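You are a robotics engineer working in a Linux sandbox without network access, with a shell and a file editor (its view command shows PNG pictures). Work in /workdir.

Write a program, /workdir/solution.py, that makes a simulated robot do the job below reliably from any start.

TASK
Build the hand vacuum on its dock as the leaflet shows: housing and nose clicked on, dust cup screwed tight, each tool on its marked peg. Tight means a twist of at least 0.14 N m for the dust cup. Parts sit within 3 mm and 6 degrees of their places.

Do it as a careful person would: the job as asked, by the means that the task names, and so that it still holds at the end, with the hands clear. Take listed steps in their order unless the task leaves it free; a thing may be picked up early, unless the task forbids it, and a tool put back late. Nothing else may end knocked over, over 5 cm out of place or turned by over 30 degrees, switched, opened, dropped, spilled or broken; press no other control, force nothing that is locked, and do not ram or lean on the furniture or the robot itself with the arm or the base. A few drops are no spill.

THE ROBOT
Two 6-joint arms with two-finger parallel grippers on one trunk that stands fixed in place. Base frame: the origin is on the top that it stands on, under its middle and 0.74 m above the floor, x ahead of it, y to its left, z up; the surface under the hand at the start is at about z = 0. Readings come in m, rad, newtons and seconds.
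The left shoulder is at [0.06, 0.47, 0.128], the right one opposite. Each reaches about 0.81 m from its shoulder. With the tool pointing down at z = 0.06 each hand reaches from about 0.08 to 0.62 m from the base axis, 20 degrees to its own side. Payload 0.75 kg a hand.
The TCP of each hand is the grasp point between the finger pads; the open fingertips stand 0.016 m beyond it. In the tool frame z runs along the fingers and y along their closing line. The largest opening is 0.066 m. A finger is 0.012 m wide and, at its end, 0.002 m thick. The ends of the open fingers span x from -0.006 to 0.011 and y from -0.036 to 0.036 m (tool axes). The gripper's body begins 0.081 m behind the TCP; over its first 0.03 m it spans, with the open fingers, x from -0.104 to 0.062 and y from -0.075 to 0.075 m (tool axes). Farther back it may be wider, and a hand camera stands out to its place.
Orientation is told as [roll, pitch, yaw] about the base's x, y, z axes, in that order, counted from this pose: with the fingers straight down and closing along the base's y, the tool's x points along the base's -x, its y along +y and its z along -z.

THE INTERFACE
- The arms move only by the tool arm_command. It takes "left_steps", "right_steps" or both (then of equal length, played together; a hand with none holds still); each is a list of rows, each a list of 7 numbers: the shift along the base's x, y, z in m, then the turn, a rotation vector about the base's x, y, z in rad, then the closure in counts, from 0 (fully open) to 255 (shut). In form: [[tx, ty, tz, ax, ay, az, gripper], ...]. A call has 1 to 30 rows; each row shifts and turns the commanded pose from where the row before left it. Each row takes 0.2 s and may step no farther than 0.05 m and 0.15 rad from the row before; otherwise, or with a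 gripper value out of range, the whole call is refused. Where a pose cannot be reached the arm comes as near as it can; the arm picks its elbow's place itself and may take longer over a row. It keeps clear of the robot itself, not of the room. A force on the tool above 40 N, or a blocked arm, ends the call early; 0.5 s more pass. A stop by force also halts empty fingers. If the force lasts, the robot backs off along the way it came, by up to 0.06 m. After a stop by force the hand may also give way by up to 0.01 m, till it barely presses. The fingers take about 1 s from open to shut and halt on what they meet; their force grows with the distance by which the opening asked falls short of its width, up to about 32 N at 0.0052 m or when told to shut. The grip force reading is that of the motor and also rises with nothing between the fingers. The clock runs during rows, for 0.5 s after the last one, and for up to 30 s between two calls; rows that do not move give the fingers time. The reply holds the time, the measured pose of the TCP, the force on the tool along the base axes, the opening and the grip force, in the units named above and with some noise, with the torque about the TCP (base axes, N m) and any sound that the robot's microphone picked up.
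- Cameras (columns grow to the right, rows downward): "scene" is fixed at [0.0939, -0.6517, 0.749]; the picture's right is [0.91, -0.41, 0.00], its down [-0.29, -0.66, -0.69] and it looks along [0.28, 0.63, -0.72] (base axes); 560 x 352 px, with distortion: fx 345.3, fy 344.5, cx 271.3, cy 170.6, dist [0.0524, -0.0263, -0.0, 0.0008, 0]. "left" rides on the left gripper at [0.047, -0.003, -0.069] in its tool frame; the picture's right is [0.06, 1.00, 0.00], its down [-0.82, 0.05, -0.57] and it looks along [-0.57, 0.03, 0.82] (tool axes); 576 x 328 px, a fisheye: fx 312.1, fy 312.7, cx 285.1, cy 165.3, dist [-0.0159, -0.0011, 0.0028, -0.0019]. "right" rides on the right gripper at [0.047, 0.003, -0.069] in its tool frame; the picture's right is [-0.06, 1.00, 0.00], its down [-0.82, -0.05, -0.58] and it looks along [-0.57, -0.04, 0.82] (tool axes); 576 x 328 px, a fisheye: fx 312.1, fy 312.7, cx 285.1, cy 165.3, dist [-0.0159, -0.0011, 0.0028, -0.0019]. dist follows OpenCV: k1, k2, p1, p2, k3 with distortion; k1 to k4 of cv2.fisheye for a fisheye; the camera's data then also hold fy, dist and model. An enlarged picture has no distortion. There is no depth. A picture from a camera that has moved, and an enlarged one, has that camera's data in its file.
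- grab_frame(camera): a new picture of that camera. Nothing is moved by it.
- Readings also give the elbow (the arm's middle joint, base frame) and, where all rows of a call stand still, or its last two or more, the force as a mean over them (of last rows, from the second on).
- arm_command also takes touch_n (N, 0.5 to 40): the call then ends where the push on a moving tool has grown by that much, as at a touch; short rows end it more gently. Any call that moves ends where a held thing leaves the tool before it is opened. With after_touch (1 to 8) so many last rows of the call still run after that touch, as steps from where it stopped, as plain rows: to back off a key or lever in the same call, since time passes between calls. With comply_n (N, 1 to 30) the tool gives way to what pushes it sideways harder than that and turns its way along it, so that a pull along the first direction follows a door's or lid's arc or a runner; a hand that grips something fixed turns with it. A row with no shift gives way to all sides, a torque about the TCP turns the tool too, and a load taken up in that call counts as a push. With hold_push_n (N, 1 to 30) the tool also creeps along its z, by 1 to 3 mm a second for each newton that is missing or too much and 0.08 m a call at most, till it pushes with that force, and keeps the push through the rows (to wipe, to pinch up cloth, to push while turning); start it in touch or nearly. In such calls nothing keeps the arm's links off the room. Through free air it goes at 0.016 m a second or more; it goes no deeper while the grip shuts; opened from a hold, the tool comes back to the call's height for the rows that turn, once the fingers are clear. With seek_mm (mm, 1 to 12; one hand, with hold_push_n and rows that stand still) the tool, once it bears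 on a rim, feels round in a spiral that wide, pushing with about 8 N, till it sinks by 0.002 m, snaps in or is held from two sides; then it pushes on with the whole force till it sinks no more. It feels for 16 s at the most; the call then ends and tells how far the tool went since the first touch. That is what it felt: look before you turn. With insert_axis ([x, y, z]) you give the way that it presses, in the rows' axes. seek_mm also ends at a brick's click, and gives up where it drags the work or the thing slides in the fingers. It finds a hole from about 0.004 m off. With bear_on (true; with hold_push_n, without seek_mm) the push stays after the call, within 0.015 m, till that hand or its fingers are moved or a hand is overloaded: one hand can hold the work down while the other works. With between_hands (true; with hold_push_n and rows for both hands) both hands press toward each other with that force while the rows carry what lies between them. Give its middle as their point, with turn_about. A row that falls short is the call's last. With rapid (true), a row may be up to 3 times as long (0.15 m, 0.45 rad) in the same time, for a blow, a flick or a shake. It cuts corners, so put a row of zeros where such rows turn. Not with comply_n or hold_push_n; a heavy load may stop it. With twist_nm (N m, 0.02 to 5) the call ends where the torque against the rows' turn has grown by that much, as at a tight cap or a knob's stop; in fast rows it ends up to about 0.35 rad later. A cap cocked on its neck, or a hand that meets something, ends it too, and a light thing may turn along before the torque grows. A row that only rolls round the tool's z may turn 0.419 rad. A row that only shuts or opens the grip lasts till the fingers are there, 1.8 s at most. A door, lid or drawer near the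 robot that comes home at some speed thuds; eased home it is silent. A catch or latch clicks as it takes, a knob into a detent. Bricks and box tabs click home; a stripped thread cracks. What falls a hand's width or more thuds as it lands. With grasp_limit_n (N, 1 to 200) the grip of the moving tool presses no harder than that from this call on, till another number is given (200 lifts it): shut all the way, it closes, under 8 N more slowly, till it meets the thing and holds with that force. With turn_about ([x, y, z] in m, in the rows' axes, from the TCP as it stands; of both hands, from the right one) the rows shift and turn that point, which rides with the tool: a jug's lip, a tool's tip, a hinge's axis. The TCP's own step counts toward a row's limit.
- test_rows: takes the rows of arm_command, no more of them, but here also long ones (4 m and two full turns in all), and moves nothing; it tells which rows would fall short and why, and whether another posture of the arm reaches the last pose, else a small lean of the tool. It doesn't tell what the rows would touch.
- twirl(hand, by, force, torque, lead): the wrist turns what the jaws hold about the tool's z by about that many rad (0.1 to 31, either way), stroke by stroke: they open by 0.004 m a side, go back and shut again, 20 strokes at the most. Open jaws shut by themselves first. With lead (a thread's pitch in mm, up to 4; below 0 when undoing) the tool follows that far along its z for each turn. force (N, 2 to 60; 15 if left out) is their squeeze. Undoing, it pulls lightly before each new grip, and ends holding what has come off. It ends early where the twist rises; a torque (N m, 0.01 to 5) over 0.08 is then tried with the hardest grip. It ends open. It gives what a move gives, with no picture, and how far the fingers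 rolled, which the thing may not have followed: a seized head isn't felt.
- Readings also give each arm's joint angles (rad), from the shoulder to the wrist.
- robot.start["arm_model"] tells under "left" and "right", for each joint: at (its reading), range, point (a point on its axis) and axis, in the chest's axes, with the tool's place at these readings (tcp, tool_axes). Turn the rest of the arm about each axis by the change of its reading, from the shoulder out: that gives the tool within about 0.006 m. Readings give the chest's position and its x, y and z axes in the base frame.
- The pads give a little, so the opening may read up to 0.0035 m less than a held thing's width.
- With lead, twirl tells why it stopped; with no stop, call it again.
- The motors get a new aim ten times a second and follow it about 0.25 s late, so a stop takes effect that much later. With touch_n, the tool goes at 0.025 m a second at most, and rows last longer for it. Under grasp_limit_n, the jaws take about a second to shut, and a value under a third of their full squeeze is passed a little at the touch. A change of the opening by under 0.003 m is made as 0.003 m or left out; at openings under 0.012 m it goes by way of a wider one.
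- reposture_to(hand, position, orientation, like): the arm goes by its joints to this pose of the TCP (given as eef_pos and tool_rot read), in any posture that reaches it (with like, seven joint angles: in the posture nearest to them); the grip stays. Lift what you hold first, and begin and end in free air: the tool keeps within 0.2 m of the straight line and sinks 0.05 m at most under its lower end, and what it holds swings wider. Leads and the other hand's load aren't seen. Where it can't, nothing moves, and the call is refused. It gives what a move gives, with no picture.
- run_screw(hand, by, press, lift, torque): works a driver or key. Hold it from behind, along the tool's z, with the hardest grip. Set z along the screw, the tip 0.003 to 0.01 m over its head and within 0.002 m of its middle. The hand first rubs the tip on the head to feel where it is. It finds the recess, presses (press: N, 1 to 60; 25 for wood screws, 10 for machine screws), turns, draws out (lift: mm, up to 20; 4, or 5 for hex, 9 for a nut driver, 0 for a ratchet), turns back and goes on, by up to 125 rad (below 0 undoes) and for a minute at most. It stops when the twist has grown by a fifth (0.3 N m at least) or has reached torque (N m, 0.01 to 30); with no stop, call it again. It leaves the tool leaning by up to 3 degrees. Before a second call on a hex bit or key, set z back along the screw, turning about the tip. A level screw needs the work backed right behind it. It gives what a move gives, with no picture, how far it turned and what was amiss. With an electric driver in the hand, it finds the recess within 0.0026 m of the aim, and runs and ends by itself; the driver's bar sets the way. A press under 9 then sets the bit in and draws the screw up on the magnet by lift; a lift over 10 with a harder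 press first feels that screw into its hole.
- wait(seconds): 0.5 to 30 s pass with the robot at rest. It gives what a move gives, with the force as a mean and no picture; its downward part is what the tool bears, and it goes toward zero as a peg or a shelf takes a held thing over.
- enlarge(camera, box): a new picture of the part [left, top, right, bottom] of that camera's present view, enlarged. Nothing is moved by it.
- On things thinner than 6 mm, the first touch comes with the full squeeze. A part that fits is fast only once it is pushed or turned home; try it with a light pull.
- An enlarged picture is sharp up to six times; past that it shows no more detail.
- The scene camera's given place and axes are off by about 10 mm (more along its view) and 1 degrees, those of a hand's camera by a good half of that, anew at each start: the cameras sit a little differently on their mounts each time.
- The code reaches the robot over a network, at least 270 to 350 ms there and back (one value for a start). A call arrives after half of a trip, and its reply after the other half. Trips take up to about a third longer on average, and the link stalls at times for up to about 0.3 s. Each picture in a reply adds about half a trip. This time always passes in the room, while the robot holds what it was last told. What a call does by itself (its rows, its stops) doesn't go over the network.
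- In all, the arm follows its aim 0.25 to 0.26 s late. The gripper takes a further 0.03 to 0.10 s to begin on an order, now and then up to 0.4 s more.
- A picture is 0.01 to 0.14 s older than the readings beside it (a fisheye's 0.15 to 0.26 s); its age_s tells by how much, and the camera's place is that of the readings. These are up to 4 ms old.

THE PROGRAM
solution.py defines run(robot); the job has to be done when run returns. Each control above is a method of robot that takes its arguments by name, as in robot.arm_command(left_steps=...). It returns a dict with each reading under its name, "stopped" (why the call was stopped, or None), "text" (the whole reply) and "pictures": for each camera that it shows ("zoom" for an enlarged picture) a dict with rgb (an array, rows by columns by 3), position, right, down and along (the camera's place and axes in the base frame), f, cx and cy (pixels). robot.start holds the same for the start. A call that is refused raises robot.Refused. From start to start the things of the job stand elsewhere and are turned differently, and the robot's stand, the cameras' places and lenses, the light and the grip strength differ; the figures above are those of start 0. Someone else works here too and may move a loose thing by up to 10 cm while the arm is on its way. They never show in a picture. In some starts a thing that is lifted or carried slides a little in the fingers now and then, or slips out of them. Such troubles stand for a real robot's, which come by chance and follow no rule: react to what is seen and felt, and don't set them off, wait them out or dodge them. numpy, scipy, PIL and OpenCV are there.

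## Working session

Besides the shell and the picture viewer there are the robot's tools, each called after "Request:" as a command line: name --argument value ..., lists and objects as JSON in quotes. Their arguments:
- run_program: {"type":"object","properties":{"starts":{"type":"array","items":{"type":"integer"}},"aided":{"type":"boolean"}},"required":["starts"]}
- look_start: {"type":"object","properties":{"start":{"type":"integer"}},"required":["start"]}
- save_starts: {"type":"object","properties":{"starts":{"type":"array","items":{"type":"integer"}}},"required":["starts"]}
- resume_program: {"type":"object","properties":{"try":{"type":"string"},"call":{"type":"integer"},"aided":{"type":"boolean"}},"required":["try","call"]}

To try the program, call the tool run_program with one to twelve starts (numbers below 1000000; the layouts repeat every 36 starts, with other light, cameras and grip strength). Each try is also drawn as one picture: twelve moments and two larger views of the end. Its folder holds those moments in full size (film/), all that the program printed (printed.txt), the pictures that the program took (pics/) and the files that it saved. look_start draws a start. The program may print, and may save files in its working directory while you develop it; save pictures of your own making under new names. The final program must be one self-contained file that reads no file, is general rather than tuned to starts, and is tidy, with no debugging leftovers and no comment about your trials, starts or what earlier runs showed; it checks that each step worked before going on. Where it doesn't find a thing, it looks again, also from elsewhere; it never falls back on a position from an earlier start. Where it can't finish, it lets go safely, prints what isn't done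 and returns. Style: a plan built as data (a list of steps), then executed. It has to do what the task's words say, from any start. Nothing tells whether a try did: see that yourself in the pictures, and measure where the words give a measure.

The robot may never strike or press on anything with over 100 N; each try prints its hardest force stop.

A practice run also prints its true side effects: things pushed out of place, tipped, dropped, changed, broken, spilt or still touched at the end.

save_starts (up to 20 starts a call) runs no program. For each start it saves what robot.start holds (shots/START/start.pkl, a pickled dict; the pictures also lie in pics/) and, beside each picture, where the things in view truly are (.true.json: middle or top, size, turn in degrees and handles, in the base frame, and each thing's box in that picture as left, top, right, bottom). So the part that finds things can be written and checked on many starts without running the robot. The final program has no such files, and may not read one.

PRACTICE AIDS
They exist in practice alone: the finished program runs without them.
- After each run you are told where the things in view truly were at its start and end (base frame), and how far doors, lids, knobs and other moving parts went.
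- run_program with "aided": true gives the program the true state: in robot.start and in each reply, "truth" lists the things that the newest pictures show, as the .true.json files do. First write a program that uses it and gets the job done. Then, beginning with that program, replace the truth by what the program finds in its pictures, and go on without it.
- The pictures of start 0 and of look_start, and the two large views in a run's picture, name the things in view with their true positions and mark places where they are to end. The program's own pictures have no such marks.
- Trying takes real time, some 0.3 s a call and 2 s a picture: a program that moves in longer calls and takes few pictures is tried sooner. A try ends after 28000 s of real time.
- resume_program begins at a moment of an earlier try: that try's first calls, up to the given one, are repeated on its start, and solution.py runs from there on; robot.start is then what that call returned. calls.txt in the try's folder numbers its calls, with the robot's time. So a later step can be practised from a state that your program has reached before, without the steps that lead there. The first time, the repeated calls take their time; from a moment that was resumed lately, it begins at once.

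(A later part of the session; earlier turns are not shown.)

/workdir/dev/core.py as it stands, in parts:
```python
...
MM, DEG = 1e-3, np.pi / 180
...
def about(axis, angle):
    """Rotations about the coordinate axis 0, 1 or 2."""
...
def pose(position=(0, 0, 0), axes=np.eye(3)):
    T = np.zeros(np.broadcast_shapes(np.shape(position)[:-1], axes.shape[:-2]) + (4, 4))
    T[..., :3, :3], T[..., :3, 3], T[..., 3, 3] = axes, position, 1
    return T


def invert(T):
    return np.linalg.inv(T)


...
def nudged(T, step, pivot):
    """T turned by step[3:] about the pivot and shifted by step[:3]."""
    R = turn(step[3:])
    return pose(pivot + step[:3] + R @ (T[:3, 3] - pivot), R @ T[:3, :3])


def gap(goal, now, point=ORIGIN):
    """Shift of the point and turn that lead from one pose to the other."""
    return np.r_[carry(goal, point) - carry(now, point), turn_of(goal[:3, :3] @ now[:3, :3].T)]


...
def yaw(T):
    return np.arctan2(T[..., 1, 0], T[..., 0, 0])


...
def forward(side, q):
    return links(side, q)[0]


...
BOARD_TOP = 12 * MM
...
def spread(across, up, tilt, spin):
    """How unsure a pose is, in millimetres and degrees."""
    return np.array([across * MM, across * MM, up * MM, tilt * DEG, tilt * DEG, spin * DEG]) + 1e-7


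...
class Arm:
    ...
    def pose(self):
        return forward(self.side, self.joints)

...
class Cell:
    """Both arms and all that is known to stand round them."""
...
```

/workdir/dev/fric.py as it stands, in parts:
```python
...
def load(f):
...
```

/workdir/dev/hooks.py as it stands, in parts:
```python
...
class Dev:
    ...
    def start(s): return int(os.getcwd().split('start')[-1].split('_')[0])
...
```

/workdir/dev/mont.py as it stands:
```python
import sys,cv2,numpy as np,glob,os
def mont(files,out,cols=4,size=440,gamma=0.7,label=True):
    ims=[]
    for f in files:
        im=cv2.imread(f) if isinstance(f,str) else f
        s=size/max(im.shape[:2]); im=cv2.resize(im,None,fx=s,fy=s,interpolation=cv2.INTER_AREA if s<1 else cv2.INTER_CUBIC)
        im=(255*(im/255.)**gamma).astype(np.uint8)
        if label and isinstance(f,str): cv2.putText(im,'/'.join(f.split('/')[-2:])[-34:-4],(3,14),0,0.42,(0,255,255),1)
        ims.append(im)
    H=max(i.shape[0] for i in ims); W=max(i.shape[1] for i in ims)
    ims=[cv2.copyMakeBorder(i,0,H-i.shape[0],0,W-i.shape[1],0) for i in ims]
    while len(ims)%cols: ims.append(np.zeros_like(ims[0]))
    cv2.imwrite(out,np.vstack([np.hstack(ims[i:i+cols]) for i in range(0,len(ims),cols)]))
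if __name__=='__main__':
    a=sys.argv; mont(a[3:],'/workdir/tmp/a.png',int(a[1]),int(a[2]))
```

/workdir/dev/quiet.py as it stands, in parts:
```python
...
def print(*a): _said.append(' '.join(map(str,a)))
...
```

```bash
cd /workdir && for d in runs/0{17,22,25,28}_start*; do echo "$(basename $d) $(grep '  calib' $d/log.txt | awk '{print $NF}' | tr '\n' ' ') $(grep '  calib' $d/log.txt | tail -1 | sed 's/.*calib //; s/\]\] .*/]]/')"; done; cat dev/data.py
```

```text
017_start73 0.3 0.8 1.2 1.8 2.4 2.6 3.0 3.0 3.0 3.1  [[1.0, -0.0, -0.3, -1.2, -0.4, -0.1], [0.9, 0.2, -0.2, -2.9, 1.3, 0.2]]
017_start74 0.8 2.9 5.3 6.4 6.1 5.9 5.9 5.9 5.9 5.9  [[-1.6, -0.6, -0.2, 4.2, 1.5, 1.4], [0.7, 0.1, -0.1, -1.8, 0.3, -0.6]]
017_start76 0.5 1.2 1.5 1.7 2.0 2.0 2.0 2.0 2.0 2.1  [[-0.5, -0.4, 0.6, 1.7, -0.1, 0.4], [-1.2, -0.3, 0.2, 2.5, 1.2, -0.1]]
017_start77 0.7 1.8 1.6 1.9 1.7 1.8 1.9 1.9 1.9 1.9  [[1.0, 0.2, -0.2, -2.2, -1.9, -0.4], [0.7, 0.1, -0.3, -2.5, -1.1, 0.2]]
017_start79 0.4 0.5 1.0 1.2 1.5 1.6 1.7 2.0 2.0 1.8  [[0.0, 0.2, -0.2, -0.3, 1.1, -0.8], [0.8, 0.3, -0.4, -1.6, 0.6, -2.2]]
017_start81 0.3 0.5 0.7 1.2 1.5 1.5 1.5 1.5 1.5 1.5  [[0.8, 0.1, -0.2, -1.4, -0.2, -0.8], [-0.9, 0.1, -0.2, 1.6, 1.5, -1.8]]
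017_start84 0.3 0.9 0.9 1.5 1.5 1.9 2.7 2.2 2.3 2.6  [[0.1, -0.1, -0.0, -0.9, 1.7, -0.3], [1.3, 0.4, -0.1, -2.9, 0.4, -0.3]]
017_start86 12.8 10.5 2.7 2.4 3.7 3.3 3.7 3.7 3.8 6.2  [[0.9, -0.1, 0.4, -4.1, 2.7, -1.8], [-0.6, -0.2, 0.3, 2.1, 2.1, -0.0]]
022_start110 0.8 7.5 4.8 4.6 5.4 5.9 5.5 5.5 5.4 5.5  [[-1.6, -0.8, -0.0, 4.2, 1.5, 1.3], [0.8, 0.2, -0.2, -1.9, 0.2, -0.9]]
022_start113 0.5 2.1 1.9 2.0 2.5 3.1 2.7 2.9 3.0 3.0  [[0.9, 0.1, -0.0, -2.2, -2.0, -0.4], [0.7, -0.0, -0.2, -2.4, -1.1, 0.1]]
022_start114 0.3 0.9 1.2 1.4 1.3 1.4 1.3 1.6 1.5 1.8  [[-0.8, -0.2, 0.1, 2.1, -0.9, 1.3], [0.6, 0.1, -0.2, -1.7, -1.0, 0.8]]
022_start115 0.6 0.6 0.9 1.1 1.3 5.5 1.6 1.6 1.7 1.7  [[-0.0, 0.1, -0.1, -0.3, 1.1, -0.7], [0.8, 0.3, -0.4, -1.5, 0.6, -2.1]]
022_start120 0.6 0.9 1.7 2.0 2.4 2.5 2.6 2.6 2.6 2.8  [[0.1, 0.0, -0.1, -1.0, 1.7, -0.8], [1.2, 0.3, -0.1, -2.7, 0.5, -0.1]]
022_start133 0.5 2.2 2.0 1.9 1.7 3.5 1.7 1.7 1.9 2.9  [[-0.8, -0.3, 0.2, 2.1, 1.5, 0.5], [1.4, 0.4, 0.3, -3.6, -0.7, 0.8]]
022_start134 0.3 1.2 1.2 1.7 1.9 1.8 1.7 1.6 1.5 1.5  [[-0.1, -0.4, 0.2, 2.5, -1.6, 0.9], [-0.4, 0.2, -0.0, -0.9, 1.5, -0.4]]
022_start135 0.5 1.5 2.1 2.2 2.4 2.4 2.4 2.4 2.4 2.4  [[-0.6, -0.0, 0.2, -0.7, 0.5, 0.5], [0.6, 0.1, -0.0, 0.5, -2.9, -1.2]]
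022_start136 0.6 3.8 0.8 1.9 2.1 2.2 2.8 2.2 2.7 4.5  [[1.0, 0.2, -0.1, -3.7, 0.2, -0.7], [-0.5, -0.1, -0.1, 2.6, -0.8, -3.1]]
022_start137 0.7 0.7 0.9 1.0 1.3 1.3 2.9 1.3 3.0 2.2  [[0.4, -0.3, 0.0, 1.4, -3.6, -0.7], [-0.3, -0.1, -0.1, -1.1, -0.2, -2.9]]
022_start140 0.7 1.2 2.1 2.5 3.1 3.2 3.3 3.1 3.1 3.0  [[-1.4, -0.5, 0.7, 2.5, -0.3, 0.7], [0.7, -0.0, -0.1, -0.3, -1.7, 0.6]]
022_start143 0.6 0.4 1.2 1.2 1.5 2.7 2.4 2.2 2.4 2.9  [[-1.0, -0.3, 0.2, 2.2, 0.5, -1.1], [-1.7, -0.1, 0.4, 4.7, -0.0, -3.9]]
025_start144 0.7 0.9 1.5 1.3 1.8 1.9 1.8 1.7 1.8 2.9  [[1.2, 0.4, -0.3, -2.5, -0.7, 1.6], [0.3, 0.3, 0.3, -2.3, 0.5, 0.6]]
025_start145 0.2 0.9 1.3 1.7 1.7 1.8 1.8 1.8 1.8 1.9  [[0.8, -0.2, -0.2, -1.1, -0.3, -0.3], [0.9, 0.3, -0.2, -2.8, 1.2, -0.1]]
025_start147 0.5 1.0 1.2 1.5 3.9 1.7 1.8 1.9 1.8 1.8  [[1.0, 0.1, 0.1, -3.5, 1.6, 0.6], [0.7, 0.1, -0.1, -1.2, 1.1, -2.1]]
025_start148 0.5 1.6 2.1 2.4 2.3 2.3 2.3 2.3 2.3 2.3  [[-0.6, -0.4, 0.6, 1.7, -0.1, 0.1], [-1.3, -0.1, -0.0, 2.6, 1.3, 0.0]]
025_start152 0.3 1.1 1.1 1.5 2.0 2.1 2.6 2.1 2.1 2.1  [[0.2, -0.2, 0.2, -0.6, -0.1, -1.0], [-1.0, -0.0, -0.1, 2.1, 0.9, -1.6]]
025_start153 0.2 1.0 1.5 2.3 2.4 2.3 2.4 2.5 2.5 2.5  [[0.6, 0.2, -0.4, -1.3, -0.2, -0.6], [-1.1, 0.2, -0.3, 1.6, 1.5, -1.7]]
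025_start154 0.6 1.3 1.4 1.5 2.2 2.2 2.3 4.5 2.4 3.0  [[0.5, 0.2, -0.2, -0.4, -0.1, -4.4], [-0.1, 0.1, 0.5, -1.3, 0.8, 6.7]]
025_start155 0.7 1.0 2.9 1.4 1.8 6.2 3.3 3.0 2.0 3.2  [[-0.2, -0.2, -0.2, 3.8, -3.2, 0.9], [0.0, -0.1, 0.4, -3.5, -0.5, -3.2]]
025_start157 0.7 0.9 1.4 2.1 2.2 2.2 2.2 2.2 2.2 2.2  [[0.9, 0.5, -0.5, -1.8, -0.7, -2.0], [-0.6, 0.2, 0.0, -0.1, 1.3, -1.5]]
025_start158 13.3 9.7 1.9 2.3 4.4 2.5 2.7 3.2 2.5 3.1  [[0.9, -0.3, 0.8, -3.9, 2.6, -1.7], [-0.4, -0.3, 0.4, 1.9, 1.9, 0.2]]
025_start159 0.3 1.3 1.3 2.1 2.1 2.3 2.1 2.0 1.7 2.3  [[1.3, 0.1, -0.4, -3.3, -0.8, 0.2], [-0.8, -0.1, -0.1, 2.4, -0.3, 0.5]]
025_start160 0.8 2.5 3.6 3.7 3.9 4.1 3.9 4.1 4.1 4.1  [[0.6, 0.3, -0.1, -2.0, 2.3, 2.7], [0.8, -0.3, 0.4, -1.5, 1.3, -1.5]]
028_start165 4.0 1.0 0.8 1.5 1.8 1.9 2.1 3.6 3.0 3.2  [[1.5, 0.0, 0.4, -4.6, -0.5, 2.0], [-0.4, -0.0, 0.0, 2.3, -0.4, 1.0]]
028_start166 1.1 1.1 2.2 3.2 3.4 3.7 3.5 3.5 3.5 3.5  [[-0.1, -0.1, -0.1, 0.4, 1.8, 0.8], [0.4, -0.2, 0.0, -0.5, 1.4, -2.7]]
028_start168 0.6 0.9 1.3 1.5 1.6 1.9 6.1 22.2 3.8 23.2  [[0.2, -0.0, -0.2, 0.4, -0.8, 0.1], [0.3, -0.0, -0.3, -3.4, -0.6, -0.8]]
028_start175 0.5 4.7 1.2 1.6 1.4 1.4 1.4 1.4 1.4 1.4  [[1.1, 0.1, -0.0, -3.0, -1.0, -1.6], [0.2, -0.2, 0.4, -0.4, -1.4, -0.6]]
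028_start181 0.5 1.1 1.7 1.8 2.0 2.1 2.3 2.3 2.3 2.3  [[0.9, -0.1, -0.4, -1.2, -0.3, -0.4], [0.9, 0.2, -0.2, -2.9, 1.3, 0.1]]
028_start182 1.0 2.5 5.1 5.4 5.8 5.8 5.8 5.8 5.8 5.8  [[-1.7, -0.7, -0.1, 4.1, 1.4, 1.4], [0.7, 0.1, -0.2, -1.8, 0.2, -0.6]]
028_start183 3.1 1.7 1.6 1.5 1.8 1.8 2.0 2.2 2.2 2.2  [[1.0, 0.1, 0.3, -3.4, 1.4, 0.7], [0.7, -0.1, -0.0, -1.2, 1.1, -1.8]]
028_start186 0.3 1.0 1.0 1.5 1.4 1.5 2.1 2.2 2.5 2.6  [[-0.9, -0.2, 0.1, 2.1, -0.9, 1.3], [0.7, 0.3, -0.3, -1.8, -0.9, 1.0]]
028_start188 0.2 1.1 1.1 1.6 1.8 1.8 1.8 1.8 1.8 1.8  [[0.1, -0.3, 0.3, -0.5, -0.2, -1.0], [-1.1, -0.1, 0.1, 2.1, 0.8, -1.4]]
028_start194 0.5 5.5 1.4 2.6 3.7 3.5 3.5 3.5 3.5 3.5  [[1.1, 0.4, -0.1, -4.0, 3.1, -2.9], [-0.5, -0.1, 0.1, 2.1, 2.2, 0.1]]
028_start195 0.6 1.3 1.2 1.2 1.8 1.9 1.9 1.9 1.9 1.9  [[1.5, -0.1, -0.2, -3.5, -0.8, 0.7], [-0.8, -0.3, 0.0, 2.5, -0.3, 0.5]]
028_start199 0.5 1.2 1.7 1.7 1.7 1.8 2.0 3.1 2.1 2.1  [[1.2, 0.4, -0.2, -2.0, -2.0, 0.6], [-0.3, 0.4, -0.0, -1.0, 0.6, 2.4]]
from core import *
import pickle,glob
from mont import mont
from hooks import overlay
dev.echo=True
def load_view(f,cal=None):
    d=pickle.load(open(f,'rb')); v=View.__new__(View); v.rgb=cv2.imdecode(d['png'],1); v.focal=d['f']; v.centre=d['c']; v.size=np.array(v.rgb.shape[1::-1]); v.fields={}; v.pose=d['pose']; v.d=d; v.name=f
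    v.blockers=[Thing(n,Group([(fingers(w),pose()),(PALM,pose())]),T) for n,T,w in d['hands']]
    if cal:
        k=d['arm']=='right'; T=forward(1-2*k,d['readings']+cal['offsets'][k]); v.pose=T@cal['mounts'][k]; v.blockers[k].pose=T
    return v
def load_run(r,kind='raw',calibrated=True):
    cal=pickle.load(open(r+'/cal.pkl','rb')); return [load_view(f,cal if calibrated else None) for f in sorted(glob.glob(r+f'/v*_{kind}*.pkl'))],cal
RUNS=sorted(glob.glob('/workdir/runs/010_*'),key=lambda s:int(s.split('start')[1]))
```

```bash
cd /workdir && sed -n 120,200p src/d_arm.py; cat src/e_cell.py
```

```text
            aims.append(self.aim_for(q, push))
        self.send(aims, hold, **options)
        if len(aims) > 5: log('      follow', self.name, len(aims), ((self.joints - route[-1]) * 1e3).round(0))  #DEV

    def line(self, goal):
        """Joint angles along the straight way to a pose."""
        start = self.pose
        step = gap(goal, start)
        count = int(max(norm(step[:3]) / 0.01, norm(step[3:]) / 0.06)) + 1
        return inverse(self.side, np.array([nudged(start, step * k / count, start[:3, 3])
                                            for k in range(1, count + 1)]))

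    def slide(self, goal, speed=0.08, hold=2, **options):
        route = self.line(goal)
        if not reachable(route).all():
            raise NoWay(f'the {self.name} arm does not reach')
        self.follow(route, speed, hold, **options)

    def ease(self, goal, point=ORIGIN, hold=1):
        """Brings a point of the tool to a near goal. The wrist makes up for joints that would stick."""
        q, exact, weights = self.joints, inverse(self.side, goal), 1 / spread(0.3, 2, 0.7, 2)
        if not reachable(exact):
            raise NoWay(f'the {self.name} arm does not reach')
        free = abs(exact - q) >= STICKING
        for _ in range(3):
            slopes = jacobian(self.side, q, point) * weights[:, None]
            error = gap(goal, forward(self.side, q), point) * weights
            q[free] += np.linalg.lstsq(slopes[:, free], error, rcond=None)[0]
        self.follow([q], 0.04, hold)
        return q

    def settle(self, goal, point=ORIGIN, within=(0.5, 2.5, 1.2), rounds=3):
        """Eases to a goal in free air till the point is within (mm across, mm up, degrees) of it."""
        for attempt in range(rounds + 1):
            error = gap(goal, self.pose, point)
            log('     settle', (error * np.repeat([1e3, 1 / DEG], 3)).round(1))  #DEV
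            if attempt == rounds or (abs(error) < spread(*within, 3)).all():
                break
            missed = self.ease(goal, point, hold=2) - self.joints
            self.trim[3:5] += np.clip(missed[3:5], -4e-3, 4e-3)
        if norm(error[:2]) > 4 * MM or abs(error[2]) > 6 * MM:
            raise Trouble(f'something holds the {self.name} arm back')

    def relax(self):
        """Stops pushing."""
        self.follow([self.joints], hold=1)

    def reset_aim(self):
        """Tells the robot the whole commanded pose, which rows only shift. Needs free air."""
        aim = self.aim_for(self.joints)
        T = forward(self.side, aim)
        angles = Rotation.from_matrix(T[:3, :3] @ TOOL_DOWN).as_euler('xyz')
        try:
            self.cell.call('reposture_to', hand=self.name, position=T[:3, 3].tolist(),
                           orientation=angles.tolist(), like=np.insert(aim, 2, 0).tolist())
            self.aim, self.aim_known = aim, True
        except NoWay:
            self.aim, self.aim_known = aim, False

    def jaws(self, opening, force=200):
        self.closure = int(np.clip((WIDEST - opening) / WIDEST * 255, 0, 255))
        self.send([], hold=1, grasp_limit_n=force)

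    def picture(self, point=None, half=None):
        """An enlarged picture that spans so far round a point, or the middle of the view."""
        middle, size = np.array([self.lens['cx'], FRAME[1] / 2]), FRAME[1] / 2
        if half:
            v = local(self.pose @ self.mount, point)
            angle = np.arctan2(norm(v[:2]), v[2])
            size = np.clip(self.lens['f'] * np.arctan2(half, norm(v)), 30, 190)
            middle = (self.lens['cx'], self.lens['cy']) + self.lens['f'] * angle * unit(v[:2])
        halves = np.minimum(size, FRAME / 2)
        middle = np.clip(middle, halves, FRAME - halves)
        box = np.r_[middle - halves, middle + halves].tolist()
        return View(self.cell.call('enlarge', camera=self.name, box=box)['pictures']['zoom'], self)


# ---------------------------------------------------------------- the room and ways through it

ARM_FOOT = Turned([(0, 0), (120, 0), (120, 35), (102, 80), (92, 170), (0, 170)])
UNKNOWN = [Hull(grid((50, 800), (-350, 350), (0, 120))), Hull(grid((180, 800), (-650, 650), (0, 120))),
           Hull(grid((490, 800), (-330, 330), (0, 120)).tolist()
                + grid((570, 800), (-330, 330), (290,)).tolist())]
RUN_UP = 50 * MM  # straight way of the fingers to a grip and away from it
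FAR, CRUISING = 0.03, 0.095  # room that is plenty; height that clears whatever stands on the board


class Cell:
    """Both arms and all that is known to stand round them."""

    def __init__(self, robot):
        self.robot, self.state, self.heard = robot, robot.start, ''
        self.arms = [Arm(self, name) for name in ('left', 'right')]
        self.things = {k: Thing('unknown', shape, pose()) for k, shape in enumerate(UNKNOWN)}
        self.feet = [Thing('foot', ARM_FOOT, pose((x, y, 0)))
                     for x, y in ((0.06, 0.47), (0.06, -0.47), (-0.05, 0))]
        self.setbacks = 0

    def call(self, control, **arguments):
        try:
            reply = getattr(self.robot, control)(**arguments)
        except self.robot.Refused as refusal:
            dev.n += 1; log('  !! refused', control, refusal)  #DEV
            raise NoWay(f'{control} was refused: {refusal}') from refusal
        self.state = reply if 'left_joint angles' in reply else self.state
        self.heard += str(reply.get('heard') or '')
        dev.call(self, control, arguments, reply)  #DEV
        for arm in self.arms:
            if arm.load:
                arm.load.pose = arm.pose @ invert(arm.grasp)
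        return reply

    def whim(self, shape):
        """Random costs, so that a try after a setback goes another way."""
        return 0.25 * min(self.setbacks, 4) * RANDOM.random(shape)

    @property
    def floors(self):
        """What a loose part may rest on. Only one that has fallen can lie on the dock."""
        return [self.things[name] for name in ('board', 'dock')[:1 + bool(self.setbacks)]]

    def nearer_arm(self, point):
        return min(self.arms, key=lambda arm: norm(point - shoulder(arm.side)))

    def obstacles(self, but=()):
        carried = [arm.load for arm in self.arms]
        return [thing for thing in (*self.things.values(), *self.feet)
                if thing.name not in but and thing not in carried]

    def rooms(self, arm, q, opening=None, cargo=None, but=(), alone=False):
        """Distances of the arm and its cargo from the table, itself, the other arm and each thing."""
        opening = arm.opening if opening is None else opening
        centres, radii = arm.balls(q, opening, arm.cargo if cargo is None else cargo)
        palm, limbs = centres[:, -10 - len(PALM_BALLS):-13, None], centres[:, None, -10:]
        rooms = [(centres[:, :-3, 2] - radii[:-3]).min(1),
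                 (norm(palm - limbs).min(2) - PALM_BALLS[:-3, 3]).min(1) - 0.04]
        if not alone:
            postures = np.vstack([arm.other.joints, arm.other.claimed])
            others, sizes = arm.other.balls(postures, arm.other.opening, arm.other.cargo)
            others, sizes = np.vstack(others), np.tile(sizes, len(postures))
            near = norm(centres - others.mean(0)) < norm(others - others.mean(0)).max() + 0.12
            room = np.ones(near.shape)
            room[near] = (cdist(centres[near], others) - np.maximum(sizes, 0.008)).min(1, initial=1)
            rooms.append((room - radii).min(1) - 0.005)
        centres, radii = centres[:, :-3], radii[:-3]
        low, high = centres.min(1), centres.max(1)
        for thing in self.obstacles(but):
            corners = carry(thing.pose, thing.shape.corners)
            near = ((low < corners.max(0) + 0.07) & (high > corners.min(0) - 0.07)).all(1)
            rooms.append(np.full(len(q), FAR))
            if near.any():
                rooms[-1][near] = (thing.shape.distance(local(thing.pose, centres[near])) - radii).min(1)
        return np.transpose(rooms)

    def clearance(self, arm, q, *details, **more):
        return np.minimum(self.rooms(arm, q, *details, **more).min(1), FAR)

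    @staticmethod
    def ways(arm, goal):
        """Postures, and ways through them from the arm's own (0) to the goal (1), the shortest first."""
        nodes, exits, middles = [arm.joints, goal], [[0], [1]], [[]]
        for end, own in zip(nodes[:2], exits):
            T = forward(arm.side, end)
            inward = unit((shoulder(arm.side) - T[:3, 3]) * (1, 1, 0))
            for up, back, home in grid((0, 0.05, 0.11, 0.18), (0, 0.07), (0, 0.09))[1:]:
                q = inverse(arm.side, shifted(T, up * UP - back * T[:3, 2] + home * inward))
                if reachable(q):
                    own.append(len(nodes))
                    nodes.append(q)
        for waist, lift in grid(np.linspace(arm.joints[0], goal[0], 3), (-0.9, -0.4)):
            middles.append([len(nodes)])
            nodes.append(np.r_[waist, lift, 1.1 - lift, (arm.joints[3:] + goal[3:]) / 2])
        lengths = cdist(nodes * LEVERS, nodes * LEVERS)
        ways = [list(dict.fromkeys([0, a, *middle, b, 1]))
                for a, middle, b in itertools.product(exits[0], middles, exits[1])]
        ways.sort(key=lambda way: lengths[way[:-1], way[1:]].sum() + 0.02 * len(way))
        return np.array(nodes), lengths, ways

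    def route(self, arm, goal, margin, height):
        """A short way of straight legs in joint space that keeps this margin and height, or None.

        Near its two ends it need only win room from what they are close to.
        """
        nodes, lengths, ways = self.ways(arm, goal)
        tips, at_ends = forward(arm.side, nodes[:2])[:, :3, 3], self.rooms(arm, nodes[:2])
        if at_ends[1].min() < 0:
            return None
        margins, slopes = np.full((2, at_ends.shape[1]), [[margin], [8 * margin]])
        margins[0], slopes[0] = height, 8 * height
        clear = {}

        def is_clear(leg):
            if leg not in clear:
                q = np.linspace(*nodes[list(leg)], int(lengths[leg] / 0.014) + 2)
                away = np.maximum(cdist(forward(arm.side, q)[:, :3, 3], tips) - 0.01, 0)
                wanted = (at_ends - 1.5 * MM + slopes * away[..., None]).min(1)
                clear[leg] = (self.rooms(arm, q) >= np.minimum(margins, wanted)).all()
            return clear[leg]

        for way in ways:
            legs = sorted(zip(way, way[1:]), key=lambda leg: (leg not in clear, lengths[leg]))
            if all(map(is_clear, legs)):
                return nodes[way[1:]]
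            if len(clear) > 150:
                break
        return None

    def drive(self, arm, goal):
        """Goes to a posture by a free way, and checks that the arm has got there."""
        for attempt in range(3):
            self.steady(arm)
            ways = (self.route(arm, goal, *room) for room in ((0.018, CRUISING), (0.012, 0.03), (0.006, 0.01)))
            way = next((way for way in ways if way is not None), None)
            if way is None and not attempt and self.clearance(arm, arm.joints[None]) < 10 * MM:
                log('  !! withdraw', arm.name)  #DEV
                self.withdraw(arm)
                continue
            if way is None:
                log('  no way', arm.name, arm.joints, goal, (self.rooms(arm, np.array([arm.joints, goal])) * 1e3).round(0))  #DEV
                raise NoWay(f'no free way for the {arm.name} arm')
            arm.follow(way, 0.16 if arm.load else 0.22, hold=1)
            miss = gap(forward(arm.side, goal), arm.pose)
            if norm(miss[:3]) < 14 * MM and norm(miss[3:]) < 3 * DEG and abs(arm.joints - goal).max() < 0.3:
                return self.steady(arm)
            log('  !! missed', arm.name, goal, arm.joints - goal, miss)  #DEV
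            arm.reset_aim()
        raise Trouble(f'the {arm.name} arm does not get where it is sent')

    def withdraw(self, arm):
        """Draws the hand straight back, or up where that gives it more room."""
        def worth(route):
            room = self.clearance(arm, route)
            return min(room[-1], 10 * MM) + 3 * min(room.min(), 2 * MM)

        goals = [shifted(backed(arm.pose, back * RUN_UP), up * RUN_UP * UP)
                 for back, up in ((1, 0), (1.3, 0), (0.7, 0.7), (0.6, 0), (0, 1), (0, 1.8))]
        routes = [route for route in map(arm.line, goals) if reachable(route).all()]
        if routes:
            arm.follow(max(routes, key=worth), 0.08, hold=1)

    def steady(self, arm):
        """Sets an aim right that a stop has shifted, if the arm has room for that."""
        if not arm.aim_known and self.clearance(arm, arm.joints[None]) > 12 * MM:
            log('  !! reset', arm.name)  #DEV
            arm.reset_aim()

    def travel(self, arm, goal):
        """Drives to a posture, with the other arm out of the way unless that holds something."""
        if not reachable(goal):
            raise NoWay(f'the {arm.name} arm does not reach')
        if not arm.other.grips:
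            self.park(arm.other)
        self.drive(arm, goal)

    def park(self, arm):
        goal = inverse(arm.side, pose((0.27, 0.42 * arm.side, 0.3), pointing(-0.3 * arm.side, 0.2)))
        if abs(arm.joints - goal).max() > 0.1:
            self.drive(arm, goal)

    def viewpoints(self, arm, point, distances, elevations, rolls=(0,)):
        """Free postures whose camera looks at the point, as joints and (heading, elevation, distance)."""
        ahead = np.arctan2(*(point - shoulder(arm.side))[1::-1])
        choices = grid(ahead + np.arange(-5, 6) * 0.3, elevations, distances, rolls)
        heading, elevation, distance, roll = choices.T
        sight = pointing(heading, np.pi / 2 - elevation)
        axes = sight @ about(2, roll) @ about(1, 25 * DEG)
        eyes = point - distance[:, None] * sight[..., 2]
        q = inverse(arm.side, pose(eyes - axes @ arm.mount[:3, 3], axes))
        free = reachable(q)
        if free.any():
            free[free] = self.clearance(arm, q[free], alone=not arm.other.grips) > 0.022
        if not free.any():
            raise NoWay(f'the {arm.name} camera gets no view')
        return q[free], choices[free]
```

```bash
cd /workdir && grep -n "least_squares\|^from\|^import" src/*.py; cat > dev/t_calib.py <<'E'
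from data import *
import sys,time
from scipy.optimize import least_squares, approx_fprime
S=pickle.load(open('/workdir/shots/180/start.pkl','rb'))
class R: start=S
cell=Cell(R)
def problem(run):
    by={};sights=[]
    for f in sorted(glob.glob(run+'/v*_fingers.pkl')):
        d=pickle.load(open(f,'rb')); by[d['arm']]=invert(d['things']['fingers'])@d['pose']
    for f in sorted(glob.glob(run+'/v*_dock.pkl')):
        d=pickle.load(open(f,'rb')); sights.append((int(d['arm']=='right'),d['readings'],invert(d['pose'])@d['things']['dock'])); start=d['things']['dock']
    return [by['left'],by['right']],sights,start
def solve(by,sights,start,how,prior=[0.8,0.5,0.5,2,1.5,1.5]):
    arms=cell.arms
    def unpack(x):
        mounts=[nudged(a.given_mount,s,a.given_mount[:3,3]) for a,s in zip(arms,x[12:24].reshape(2,6))]
        return x[:12].reshape(2,6),mounts,pose((*(start[:2,3]+x[24:26]),BOARD_TOP),about(2,yaw(start)+x[26]))
    def misfit(x):
        o,m,p=unpack(x)
        t=[o.ravel()/np.tile(prior,2)/DEG,x[12:24]/np.tile(spread(6,6,.6,.6),2)]
        t+=[gap(invert(s),invert(mm))/spread(.5,.6,.4,.4) for s,mm in zip(by,m)]
        t+=[gap(forward(1-2*k,r+o[k])@m[k]@s,p)/spread(.6,.7,.2,.15) for k,r,s in sights]
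        return np.concatenate(t)
    if how=='old': x=least_squares(misfit,np.zeros(27),loss='soft_l1',f_scale=2.5,x_scale=.01,max_nfev=12,ftol=1e-3).x
    else:
        x=np.zeros(27); w=np.ones(len(misfit(x)))
        for i in range(how):
            x-=np.linalg.lstsq(approx_fprime(x,misfit,1e-6)*w[:,None],misfit(x)*w,rcond=None)[0]
            w=(1+(misfit(x)/2.5)**2)**-.25
    r=misfit(x)
    return x,r,(2*2.5**2*(np.sqrt(1+(r/2.5)**2)-1)).sum()
if __name__=='__main__':
  for run in sorted(glob.glob('/workdir/runs/02[58]_start*')):
    P=problem(run); o=[]
    for how in ('old',3,6,12):
        t=time.time(); x,r,c=solve(*P,how); o.append('%s: %.1f/%.1f (%.2fs)'%(how,c,abs(r[24:]).max(),time.time()-t))
    print(run[-12:],*o,np.degrees(x[:12]).round(1))
E
cd dev && python3 t_calib.py
```

```text
src/a_geometry.py:9:import itertools
src/a_geometry.py:10:from collections import namedtuple
src/a_geometry.py:11:from contextlib import suppress
src/a_geometry.py:12:from copy import copy
src/a_geometry.py:13:from dataclasses import dataclass
src/a_geometry.py:14:from functools import cache, cached_property
src/a_geometry.py:16:import cv2
src/a_geometry.py:17:import numpy as np
src/a_geometry.py:18:from scipy.optimize import least_squares
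src/a_geometry.py:19:from scipy.spatial import ConvexHull
src/a_geometry.py:20:from scipy.spatial.distance import cdist
src/a_geometry.py:21:from scipy.spatial.transform import Rotation
src/a_geometry.py:22:from hooks import log, keep, dev  #DEV
src/f_calibration.py:54:        solution = least_squares(misfit, np.zeros(27), loss='soft_l1', f_scale=2.5, x_scale=0.01,
025_start144 old: 61.8/2.1 (0.56s) 3: 61.8/2.1 (0.17s) 6: 61.8/2.1 (0.33s) 12: 61.8/2.1 (0.56s) [ 1.2  0.4 -0.4 -2.6 -0.6  2.8  0.3  0.2  0.3 -2.3  0.5  0.7]
025_start145 old: 27.7/1.4 (0.57s) 3: 27.7/1.4 (0.20s) 6: 27.7/1.4 (0.36s) 12: 27.7/1.4 (0.70s) [ 0.9 -0.1 -0.3 -1.2 -0.3 -0.2  0.8  0.2 -0.2 -2.8  1.2 -0.2]
025_start147 old: 38.8/1.5 (0.62s) 3: 38.8/1.6 (0.15s) 6: 38.8/1.5 (0.25s) 12: 38.8/1.5 (0.55s) [ 1.   0.2  0.1 -3.5  1.6  0.6  0.8  0.  -0.1 -1.2  1.1 -2.1]
025_start148 old: 46.0/2.0 (0.53s) 3: 46.0/2.0 (0.15s) 6: 46.0/2.0 (0.31s) 12: 46.0/2.0 (0.59s) [-0.6 -0.4  0.5  1.7 -0.   0.2 -1.3 -0.1 -0.   2.6  1.3  0. ]
025_start152 old: 33.5/1.5 (0.60s) 3: 33.5/1.5 (0.17s) 6: 33.5/1.5 (0.34s) 12: 33.5/1.5 (0.68s) [ 0.1 -0.1  0.2 -0.4 -0.1 -1.2 -1.1 -0.  -0.1  2.1  0.9 -1.6]
025_start153 old: 24.0/1.3 (0.55s) 3: 24.0/1.3 (0.17s) 6: 24.0/1.3 (0.34s) 12: 24.0/1.3 (0.66s) [ 0.7  0.2 -0.4 -1.4 -0.1 -0.4 -1.1  0.2 -0.3  1.6  1.5 -1.8]
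025_start154 old: 161.0/5.2 (0.41s) 3: 72.2/3.0 (0.12s) 6: 72.2/2.9 (0.28s) 12: 72.2/2.9 (0.70s) [ 0.5  0.3 -0.3 -0.5 -0.1 -4.4 -0.1  0.1  0.5 -1.2  0.8  6.7]
025_start155 old: 163.0/3.9 (0.56s) 3: 63.2/1.9 (0.19s) 6: 63.2/1.9 (0.37s) 12: 63.2/1.9 (0.85s) [-0.2 -0.3 -0.2  3.8 -3.1  1.2  0.1 -0.1  0.4 -3.5 -0.5 -4.4]
025_start157 old: 36.2/1.7 (0.70s) 3: 36.2/1.7 (0.20s) 6: 36.2/1.7 (0.38s) 12: 36.2/1.7 (0.79s) [ 0.9  0.5 -0.4 -1.8 -0.8 -2.  -0.5  0.2  0.  -0.1  1.3 -1.5]
025_start158 old: 61.8/2.6 (0.55s) 3: 54.1/2.5 (0.13s) 6: 54.1/2.5 (0.26s) 12: 54.1/2.5 (0.55s) [ 1.1  0.   0.3 -3.9  2.9 -3.3 -0.4 -0.2  0.3  1.9  2.1  0.4]
025_start159 old: 35.7/1.6 (0.53s) 3: 35.7/1.6 (0.12s) 6: 35.7/1.6 (0.24s) 12: 35.7/1.6 (0.60s) [ 1.3  0.1 -0.3 -3.3 -0.8  0.6 -0.9 -0.2 -0.   2.5 -0.3  0.6]
025_start160 old: 237.5/11.7 (0.44s) 3: 239.1/10.5 (0.14s) 6: 237.6/11.4 (0.26s) 12: 237.5/11.7 (0.61s) [ 0.3  0.4 -0.1 -1.9  1.9  2.5  0.6 -0.4  0.5 -1.5  1.3 -1.6]
028_start165 old: 31.3/2.1 (0.42s) 3: 29.9/1.9 (0.11s) 6: 29.9/1.9 (0.22s) 12: 29.9/1.9 (0.72s) [ 1.3  0.1  0.3 -4.4 -0.4  1.5 -0.5  0.  -0.   2.3 -0.4  1. ]
028_start166 old: 31.8/2.1 (0.66s) 3: 31.8/2.0 (0.20s) 6: 31.8/2.1 (0.40s) 12: 31.8/2.1 (0.80s) [-0.1  0.  -0.   0.3  1.7  0.8  0.3 -0.2  0.  -0.5  1.4 -2.8]
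028_start168 old: 867.7/20.9 (0.75s) 3: 69.8/3.6 (0.20s) 6: 69.7/3.6 (0.39s) 12: 69.7/3.6 (0.78s) [ 0.2  0.5 -0.7  0.4 -0.9  0.5  2.   0.7 -0.8 -6.4 -0.7  1. ]
028_start175 old: 28.9/1.1 (0.56s) 3: 28.9/1.1 (0.20s) 6: 28.9/1.1 (0.41s) 12: 28.9/1.1 (0.81s) [ 1.1  0.2 -0.1 -3.  -0.9 -1.6  0.2 -0.2  0.4 -0.4 -1.4 -0.5]
028_start181 old: 31.4/1.5 (0.64s) 3: 31.4/1.5 (0.20s) 6: 31.4/1.5 (0.40s) 12: 31.4/1.5 (0.79s) [ 1.  -0.  -0.3 -1.3 -0.4 -0.2  0.9  0.2 -0.2 -2.9  1.3  0. ]
028_start182 old: 41.9/1.6 (0.61s) 3: 41.9/1.6 (0.20s) 6: 41.9/1.6 (0.29s) 12: 41.9/1.6 (0.65s) [-1.6 -0.5 -0.1  4.1  1.2  1.5  0.7  0.1 -0.1 -1.8  0.2 -0.7]
028_start183 old: 57.3/2.1 (0.67s) 3: 44.9/2.1 (0.16s) 6: 44.9/2.1 (0.34s) 12: 44.9/2.1 (0.67s) [ 1.1  0.1  0.2 -3.5  1.5  0.7  0.7 -0.1  0.  -1.2  1.1 -1.8]
028_start186 old: 51.1/2.6 (0.57s) 3: 51.1/2.5 (0.15s) 6: 51.1/2.6 (0.33s) 12: 51.1/2.6 (0.62s) [-0.9 -0.2  0.1  2.1 -1.   1.3  0.6  0.3 -0.3 -1.8 -0.9  0.9]
028_start188 old: 26.0/1.7 (0.47s) 3: 26.0/1.7 (0.15s) 6: 26.0/1.7 (0.33s) 12: 26.0/1.7 (0.57s) [ 0.1 -0.2  0.3 -0.5 -0.3 -1.  -1.1 -0.1  0.1  2.1  0.8 -1.4]
028_start194 old: 57.2/2.1 (0.61s) 3: 53.4/2.0 (0.18s) 6: 53.4/2.0 (0.34s) 12: 53.4/2.0 (0.72s) [ 1.1  0.4 -0.2 -4.   3.1 -3.2 -0.6 -0.1  0.1  2.1  2.2  0.2]
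028_start195 old: 47.9/1.8 (0.67s) 3: 38.9/1.5 (0.19s) 6: 38.9/1.5 (0.39s) 12: 38.9/1.5 (0.85s) [ 1.4 -0.1 -0.2 -3.5 -0.9  0.6 -0.9 -0.3  0.   2.5 -0.3  0.5]
028_start199 old: 50.2/1.5 (0.67s) 3: 50.2/1.6 (0.22s) 6: 50.2/1.6 (0.44s) 12: 50.2/1.6 (0.89s) [ 1.3  0.4 -0.3 -2.2 -2.   1.  -0.3  0.3  0.  -1.   0.6  2.2]
```

```bash
cd /workdir && grep -v "follow\|checkpoint\|  spot\|stops so far\|settle" runs/028_start188/log.txt | sed -n '/put the slot nozzle/,$p' | cut -c1-200 | head -150
```

```text
 433   865  113 ===== put the slot nozzle on the dock
 433   865  113   !! reset left
 439   877  114 look slot nozzle [('slot', 38, 0.9, 0), ('slot', 38, 0.89, 0), ('slot', 38, 0.89, 0), ('slot', 17, 0.39, 180), ('slot', 17, 0.38, 180), ('slot', 11, 0.27, 94)]
 439   877  114     kept v113_look_slot_nozzle
 439   877  114     kept v114_look_slot_nozzle
 439   877  114   fit [[0.56 0.6 ]] [ 0.3186 -0.2272  0.0531] 0.3
 439   877  114 plan 0.1 right tilt 45 direct
 442   882  115 reach slot nozzle right score 0.58 share 0.92 [-0.2 -0.3  1.   0.4  0.3 -0. ]
 442   882  115     kept v115_take_slot_nozzle
 447   891  115   shut 0.0249 for 0.025500000000000002 27.0
 449   893  115   in hand 0.44 moved [-1.8 -0.  -2.2  0.2  0.3 -0.1] width 0.0249
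 449   893  115     kept v116_hand_slot_nozzle
 449   893  115   over 0.17
 455   910  116   in hand 0.39 moved [-2.1 -0.1  0.1  0.1  4.8 -0. ] width 0.0249
 455   910  116     kept v117_hand_slot_nozzle
 455   910  116   compare [[0.36, 0.33], [0.47, 0.53]] base moved [-0.8 -0.1 -1. ] lean 0.1
 455   910  116     kept v118_own_slot_nozzle
 455   910  116     kept v119_side_slot_nozzle
 455   910  116    error [ 0.4 -0.5 27.5] lean 1.9 yaw 0.5
 456   913  116     sink 19.5 off [ 0.5  0.7 20.   0.2 -0.4 -0.6] [ 1.32  1.03  0.1  -0.05  0.04 -0.02]
 457   915  116     sink 8.3 off [-0.4 -0.2  7.4 -0.3  0.  -0.2] [-1.23 -1.21  0.56 -0.03  0.01  0.  ]
 458   917  116     sink -3.0 off [ 0.2  0.7  0.2 -0.1 -0.1  0.2] [-1.1  -1.81  3.43 -0.07 -0.04  0.  ]
 459   919  116   short 0.2 
 463   922  117   compare [[0.49, 0.3], [0.49, 0.11]] base moved [-0.4  0.4 -0.8] lean 0.3
 463   922  117   compare [[0.49, 0.31], [0.49, 0.11]] base moved [-0.4  0.4 -0.8] lean 0.3
 463   922  118   compare [[0.5, 0.31], [0.49, 0.11]] base moved [-0.4  0.4 -0.9] lean 0.3
 463   922  118     kept v120_own_slot_nozzle
 463   922  118     kept v121_side_slot_nozzle
 463   922  118 ##### TROUBLE the slot nozzle or its place is not where it should be seen
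 463   922  118    at [('carry_out', 2172), ('put', 2314), ('put_on', 2340), ('inspect', 2365), ('sits', 2229), ('measure', 2210), ('compare', 1915)]
 464   928  118   !! reset right
 469   937  119 dock again [[0.52 0.49]] [-0.6  1.1 -0.2  0.   0.2  0. ]
 469   937  119     kept v122_dock_again
 469   937  119     kept v123_dock_again
 473   948  119   compare [[0.47, 0.39], [0.56, 0.47]] base moved [ 0.4 -0.3  0.6] lean 0.1
 473   948  119     kept v124_own_slot_nozzle
 473   948  119     kept v125_side_slot_nozzle
 473   948  119    error [-0.4  0.4 -0.1] lean 0.3 yaw -3.1
 478   959  121   compare [[0.49, 0.48], [0.36, 0.42]] base moved [0.3 1.7 1.5] lean 0.1
 478   959  121     kept v126_own_nose_cone
 478   959  121     kept v127_side_nose_cone
 478   959  121    error [-0.1  0.   0.1] lean 0.0 yaw -0.0
 478   959  121 ===== put the dusting brush on the dock
 483   972  121 look dusting brush [('dust', 30, 0.63, 89), ('dust', 29, 0.6, 87), ('dust', 28, 0.59, 87), ('dust', 9, 0.2, 87), ('dust', 8, 0.18, 87), ('dust', 5, 0.12, 87)]
 483   972  121     kept v128_look_dusting_brush
 483   972  121     kept v129_look_dusting_brush
 483   972  121   fit [[0.37 0.36]] [ 0.6432 -0.3127  0.0165] 89.5
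 483   972  123     right [ 0.6099 -0.3264  0.004 ] [0.9239 0.3827 0.    ] 9.01 [ 0.383   0.6634 -0.6428]
 483   972  123     right [ 0.611 -0.33   0.004] [0.7071 0.7071 0.    ] 9.52 [ 0.133   0.7544 -0.6428]
 483   972  123     right [ 0.6099 -0.3162  0.004 ] [0.7071 0.7071 0.    ] 9.83 [ 0.383   0.6634 -0.6428]
 483   972  123     right [ 0.6343 -0.3339  0.004 ] [0.3827 0.9239 0.    ] 10.17 [ 0.5868  0.4924 -0.6428]
 483   972  123     right [ 0.623  -0.3335  0.004 ] [0.3827 0.9239 0.    ] 10.48 [ 0.5868  0.4924 -0.6428]
 483   972  123     right [ 0.612  -0.3322  0.004 ] [0.3827 0.9239 0.    ] 10.1 [ 0.133   0.7544 -0.6428]
 483   972  124     right [ 0.6432 -0.3337  0.004 ] [0. 1. 0.] 9.74 [ 0.383   0.6634 -0.6428]
 483   972  124     right [ 0.634  -0.3337  0.004 ] [0. 1. 0.] 10.54 [ 0.5868  0.4924 -0.6428]
 483   972  124     right [ 0.6248 -0.3337  0.004 ] [0. 1. 0.] 10.55 [ 0.5868  0.4924 -0.6428]
 483   972  124     right [ 0.6406 -0.3343  0.004 ] [-0.3827  0.9239  0.    ] 9.63 [ 0.383   0.6634 -0.6428]
 483   972  124     right [ 0.6289 -0.3337  0.004 ] [-0.3827  0.9239  0.    ] 10.49 [ 0.5868  0.4924 -0.6428]
 483   972  124     right [ 0.6463 -0.3307  0.004 ] [-0.7071  0.7071  0.    ] 9.79 [ 0.5868  0.4924 -0.6428]
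 483   972  124     right [ 0.6345 -0.334   0.004 ] [-0.7071  0.7071  0.    ] 10.02 [ 0.5868  0.4924 -0.6428]
 483   972  124     right [ 0.613  -0.2927  0.004 ] [ 0.3827 -0.9239  0.    ] 4.8 [ 0.5868  0.4924 -0.6428]
 483   972  124     right [ 0.6116 -0.2947  0.004 ] [ 0.7071 -0.7071  0.    ] 4.36 [ 0.4394  0.3687 -0.8192]
 483   972  124     right [ 0.6096 -0.3154  0.004 ] [ 0.9239 -0.3827  0.    ] 5.09 [ 0.383   0.6634 -0.6428]
 483   972  124     right [ 0.6099 -0.2989  0.004 ] [ 0.9239 -0.3827  0.    ] 5.2 [ 0.5868  0.4924 -0.6428]
 483   972  124 shove 4.36 right [ 0.6121 -0.2969  0.0228] [ 0.6546 -0.3393  0.0228] [ 0.4394  0.3687 -0.8192]
 494  1002  125 look dusting brush [('dust', 16, 0.34, 87), ('dust', 15, 0.32, 87), ('dust', 3, 0.06, 89), ('dust', 2, 0.05, 87), ('dust', 2, 0.05, 87), ('dust', 0, -0.0, 87)]
 494  1002  125     kept v130_look_dusting_brush
 494  1002  125     kept v131_look_dusting_brush
 494  1002  125   fit [[0.36 0.26]] [ 0.6876 -0.3234  0.0164] 89.6
 494  1002  126 plan 1.33 right tilt 60 direct
 497  1008  126 reach dusting brush right score 0.32 share 0.57 [-1.8 -0.4 -0.6 -0.   0.  -0.2]
 497  1008  126     kept v132_take_dusting_brush
 502  1018  126   shut 0.0325 for 0.034 26.3
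 504  1020  127   in hand 0.27 moved [ 0.4 -0.1  1.3  0.1 -0.1  0.2] width 0.0325
 504  1020  127     kept v133_hand_dusting_brush
 504  1020  127   over 0.31
 510  1036  130   in hand 0.21 moved [-0.1  0.  -0.  -0.  -0.  -0. ] width 0.0325
 510  1036  130     kept v134_hand_dusting_brush
 510  1036  130 ##### TROUBLE the dusting brush is not in the fingers as it was taken
 510  1036  130    at [('carry_out', 2172), ('put', 2314), ('put_on', 2327), ('line_up', 2345), ('look_in_hand', 1897)]
 513  1043  131   in hand 0.21 moved [-0.1  0.  -0.   0.  -0.1  0. ] width 0.0325
 513  1043  131     kept v135_hand_dusting_brush
 513  1043  131   over 2.68
 517  1061  132   in hand 0.23 moved [-0.2  0.  -0.1 -0.  -0.1 -0. ] width 0.0325
 517  1061  133     kept v136_hand_dusting_brush
 519  1066  133     sink 4.5 off [ 0.6 -1.6  3.8 -0.6 -0.6 -0.3] [ 0.02 -0.64  0.4  -0.03  0.   -0.05]
 520  1068  133     sink -6.0 off [ 1.9 -2.2  0.8 -0.6 -2.  -0.6] [-4.41 -6.33 16.68 -0.15 -0.03 -0.08]
 523  1073  133   !! reset right
 528  1084  133 dock again [[0.53 0.55]] [-0.  -1.5 -1.   0.2  0.3 -0. ]
 528  1084  133     kept v137_dock_again
 528  1084  133     kept v138_dock_again
 532  1093  134   compare [[0.55, 0.45], [0.51, 0.53]] base moved [-0.5  0.2  0.2] lean 0.4
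 532  1093  134     kept v139_own_slot_nozzle
 532  1093  134     kept v140_side_slot_nozzle
 532  1093  134    error [-0.4  0.5  0. ] lean 0.2 yaw -4.0
 537  1104  135   compare [[0.48, 0.58], [0.38, 0.43]] base moved [0.1 0.9 1.3] lean 0.3
 537  1104  135     kept v141_own_nose_cone
 537  1104  135     kept v142_side_nose_cone
 537  1104  135    error [0. 0. 0.] lean 0.1 yaw -0.0
 537  1104  135 ===== put the dusting brush on the dock
 542  1118  136 look dusting brush [('dust', 26, 0.59, 0), ('dust', 26, 0.57, 2), ('dust', 0, -0.01, 87), ('dust', -1, -0.02, 87), ('dust', -1, -0.04, 87), ('dust', -1, -0.04, 87)]
 542  1118  136     kept v143_look_dusting_brush
 542  1118  136     kept v144_look_dusting_brush
 542  1118  136   fit [[0.32 0.31]] [ 0.2213 -0.2035  0.0387] 0.4
 542  1118  136 plan 0.17 right tilt 30 direct
 545  1122  136 reach dusting brush right score 0.36 share 0.74 [-0.4  1.3 -0.1 -0.1 -0.1 -0. ]
 545  1122  136     kept v145_take_dusting_brush
 549  1130  136   shut 0.0325 for 0.034 26.9
 551  1132  137   in hand 0.35 moved [-0.7 -0.1 -0.2 -0.2 -0.3  0.1] width 0.0325
 551  1132  137     kept v146_hand_dusting_brush
 551  1132  137   over 0.08
 556  1145  139   in hand 0.3 moved [ 0.3  0.1 -0.3 -0.   0.1  0. ] width 0.0325
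 556  1145  139     kept v147_hand_dusting_brush
 556  1145  140   compare [[0.29, 0.48], [0.5, 0.54]] base moved [-0.1 -1.4 -1.6] lean 0.4
 556  1145  140     kept v148_own_dusting_brush
 556  1145  140     kept v149_side_dusting_brush
 556  1145  140    error [-0.8  2.7 30.9] lean 0.3 yaw -9.5
 557  1150  140     sink 19.5 off [ 0.4  1.3 21.1 -0.1 -0.4  0.3] [0.49 0.41 1.17 0.   0.06 0.03]
 558  1152  140     sink 8.3 off [ 0.1  1.   8.5  0.2 -0.3 -0.7] [ 0.3   0.15  0.67 -0.05 -0.02  0.01]
 559  1153  140     sink -3.0 off [ 0.2  0.8 -0.8  0.1 -0.2 -0.8] [-2.78 -3.81  7.88  0.11 -0.01 -0.02]
 560  1155  140   short -0.8 
 564  1158  141   compare [[0.31, 0.36], [0.56, 0.58]] base moved [-0.3  0.1  0.1] lean 0.1
 564  1158  141     kept v150_own_dusting_brush
 564  1158  141     kept v151_side_dusting_brush
 564  1158  141    error [-0.  -0.4  0.1] lean 0.5 yaw -10.7
 564  1158  141 ===== put the wide nozzle on the dock
 565  1164  141   !! reset right
 570  1174  141 look wide nozzle [('wide', 40, 0.9, 0), ('wide', 40, 0.9, 0), ('wide', 40, 0.9, 0), ('wide', 8, 0.21, 180), ('wide', 8, 0.17, 100), ('wide', 7, 0.17, 180)]
 570  1174  141     kept v152_look_wide_nozzle
 570  1174  142     kept v153_look_wide_nozzle
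 570  1174  142   fit [[0.42 0.4 ]] [ 0.3686 -0.3289  0.0419] 0.5
 570  1174  142 plan 0.14 right tilt 30 direct
 573  1180  142 reach wide nozzle right score 0.43 share 0.93 [ 0.9 -0.6 -1.5  0.3  0.9 -0.5]
 573  1180  142     kept v154_take_wide_nozzle
 577  1188  142   shut 0.0529 for 0.0564 27.5
 579  1190  142   in hand 0.46 moved [-0.1 -0.3 -1.5  0.6  0.1  0.1] width 0.0529
 579  1190  142     kept v155_hand_wide_nozzle
 579  1190  142   over 0.41
 584  1201  143   in hand 0.38 moved [ 0.1 -0.  -0.3  0.  -0.2 -0.1] width 0.0529
 584  1201  143     kept v156_hand_wide_nozzle
 584  1201  143   compare [[0.38, 0.43], [0.47, 0.57]] base moved [-0.3  0.5 -1. ] lean 0.2
 584  1201  143     kept v157_own_wide_nozzle
 584  1201  143     kept v158_side_wide_nozzle
 584  1201  143    error [-0.9 -1.1 27.9] lean 0.1 yaw 0.2
 585  1205  143     sink 19.5 off [-0.  -1.8 18.8 -0.2  0.2 -0.1] [-0.15  0.01  0.71 -0.04  0.07  0.02]
 586  1207  143     sink 8.3 off [ 0.1 -0.6  8.6 -0.1 -0.1  0.7] [ 0.78  0.51  0.93 -0.02 -0.02  0.  ]
 587  1209  143     sink -3.0 off [ 0.8  0.7  0.6  0.5  0.5 -0.7] [-1.08 -2.88  5.46 -0.11  0.06  0.06]
 588  1210  143   short 0.6 
 592  1213  144   compare [[0.39, 0.38], [0.56, 0.56]] base moved [ 0.3  0.1 -0.1] lean 0.1
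 592  1213  144     kept v159_own_wide_nozzle
```

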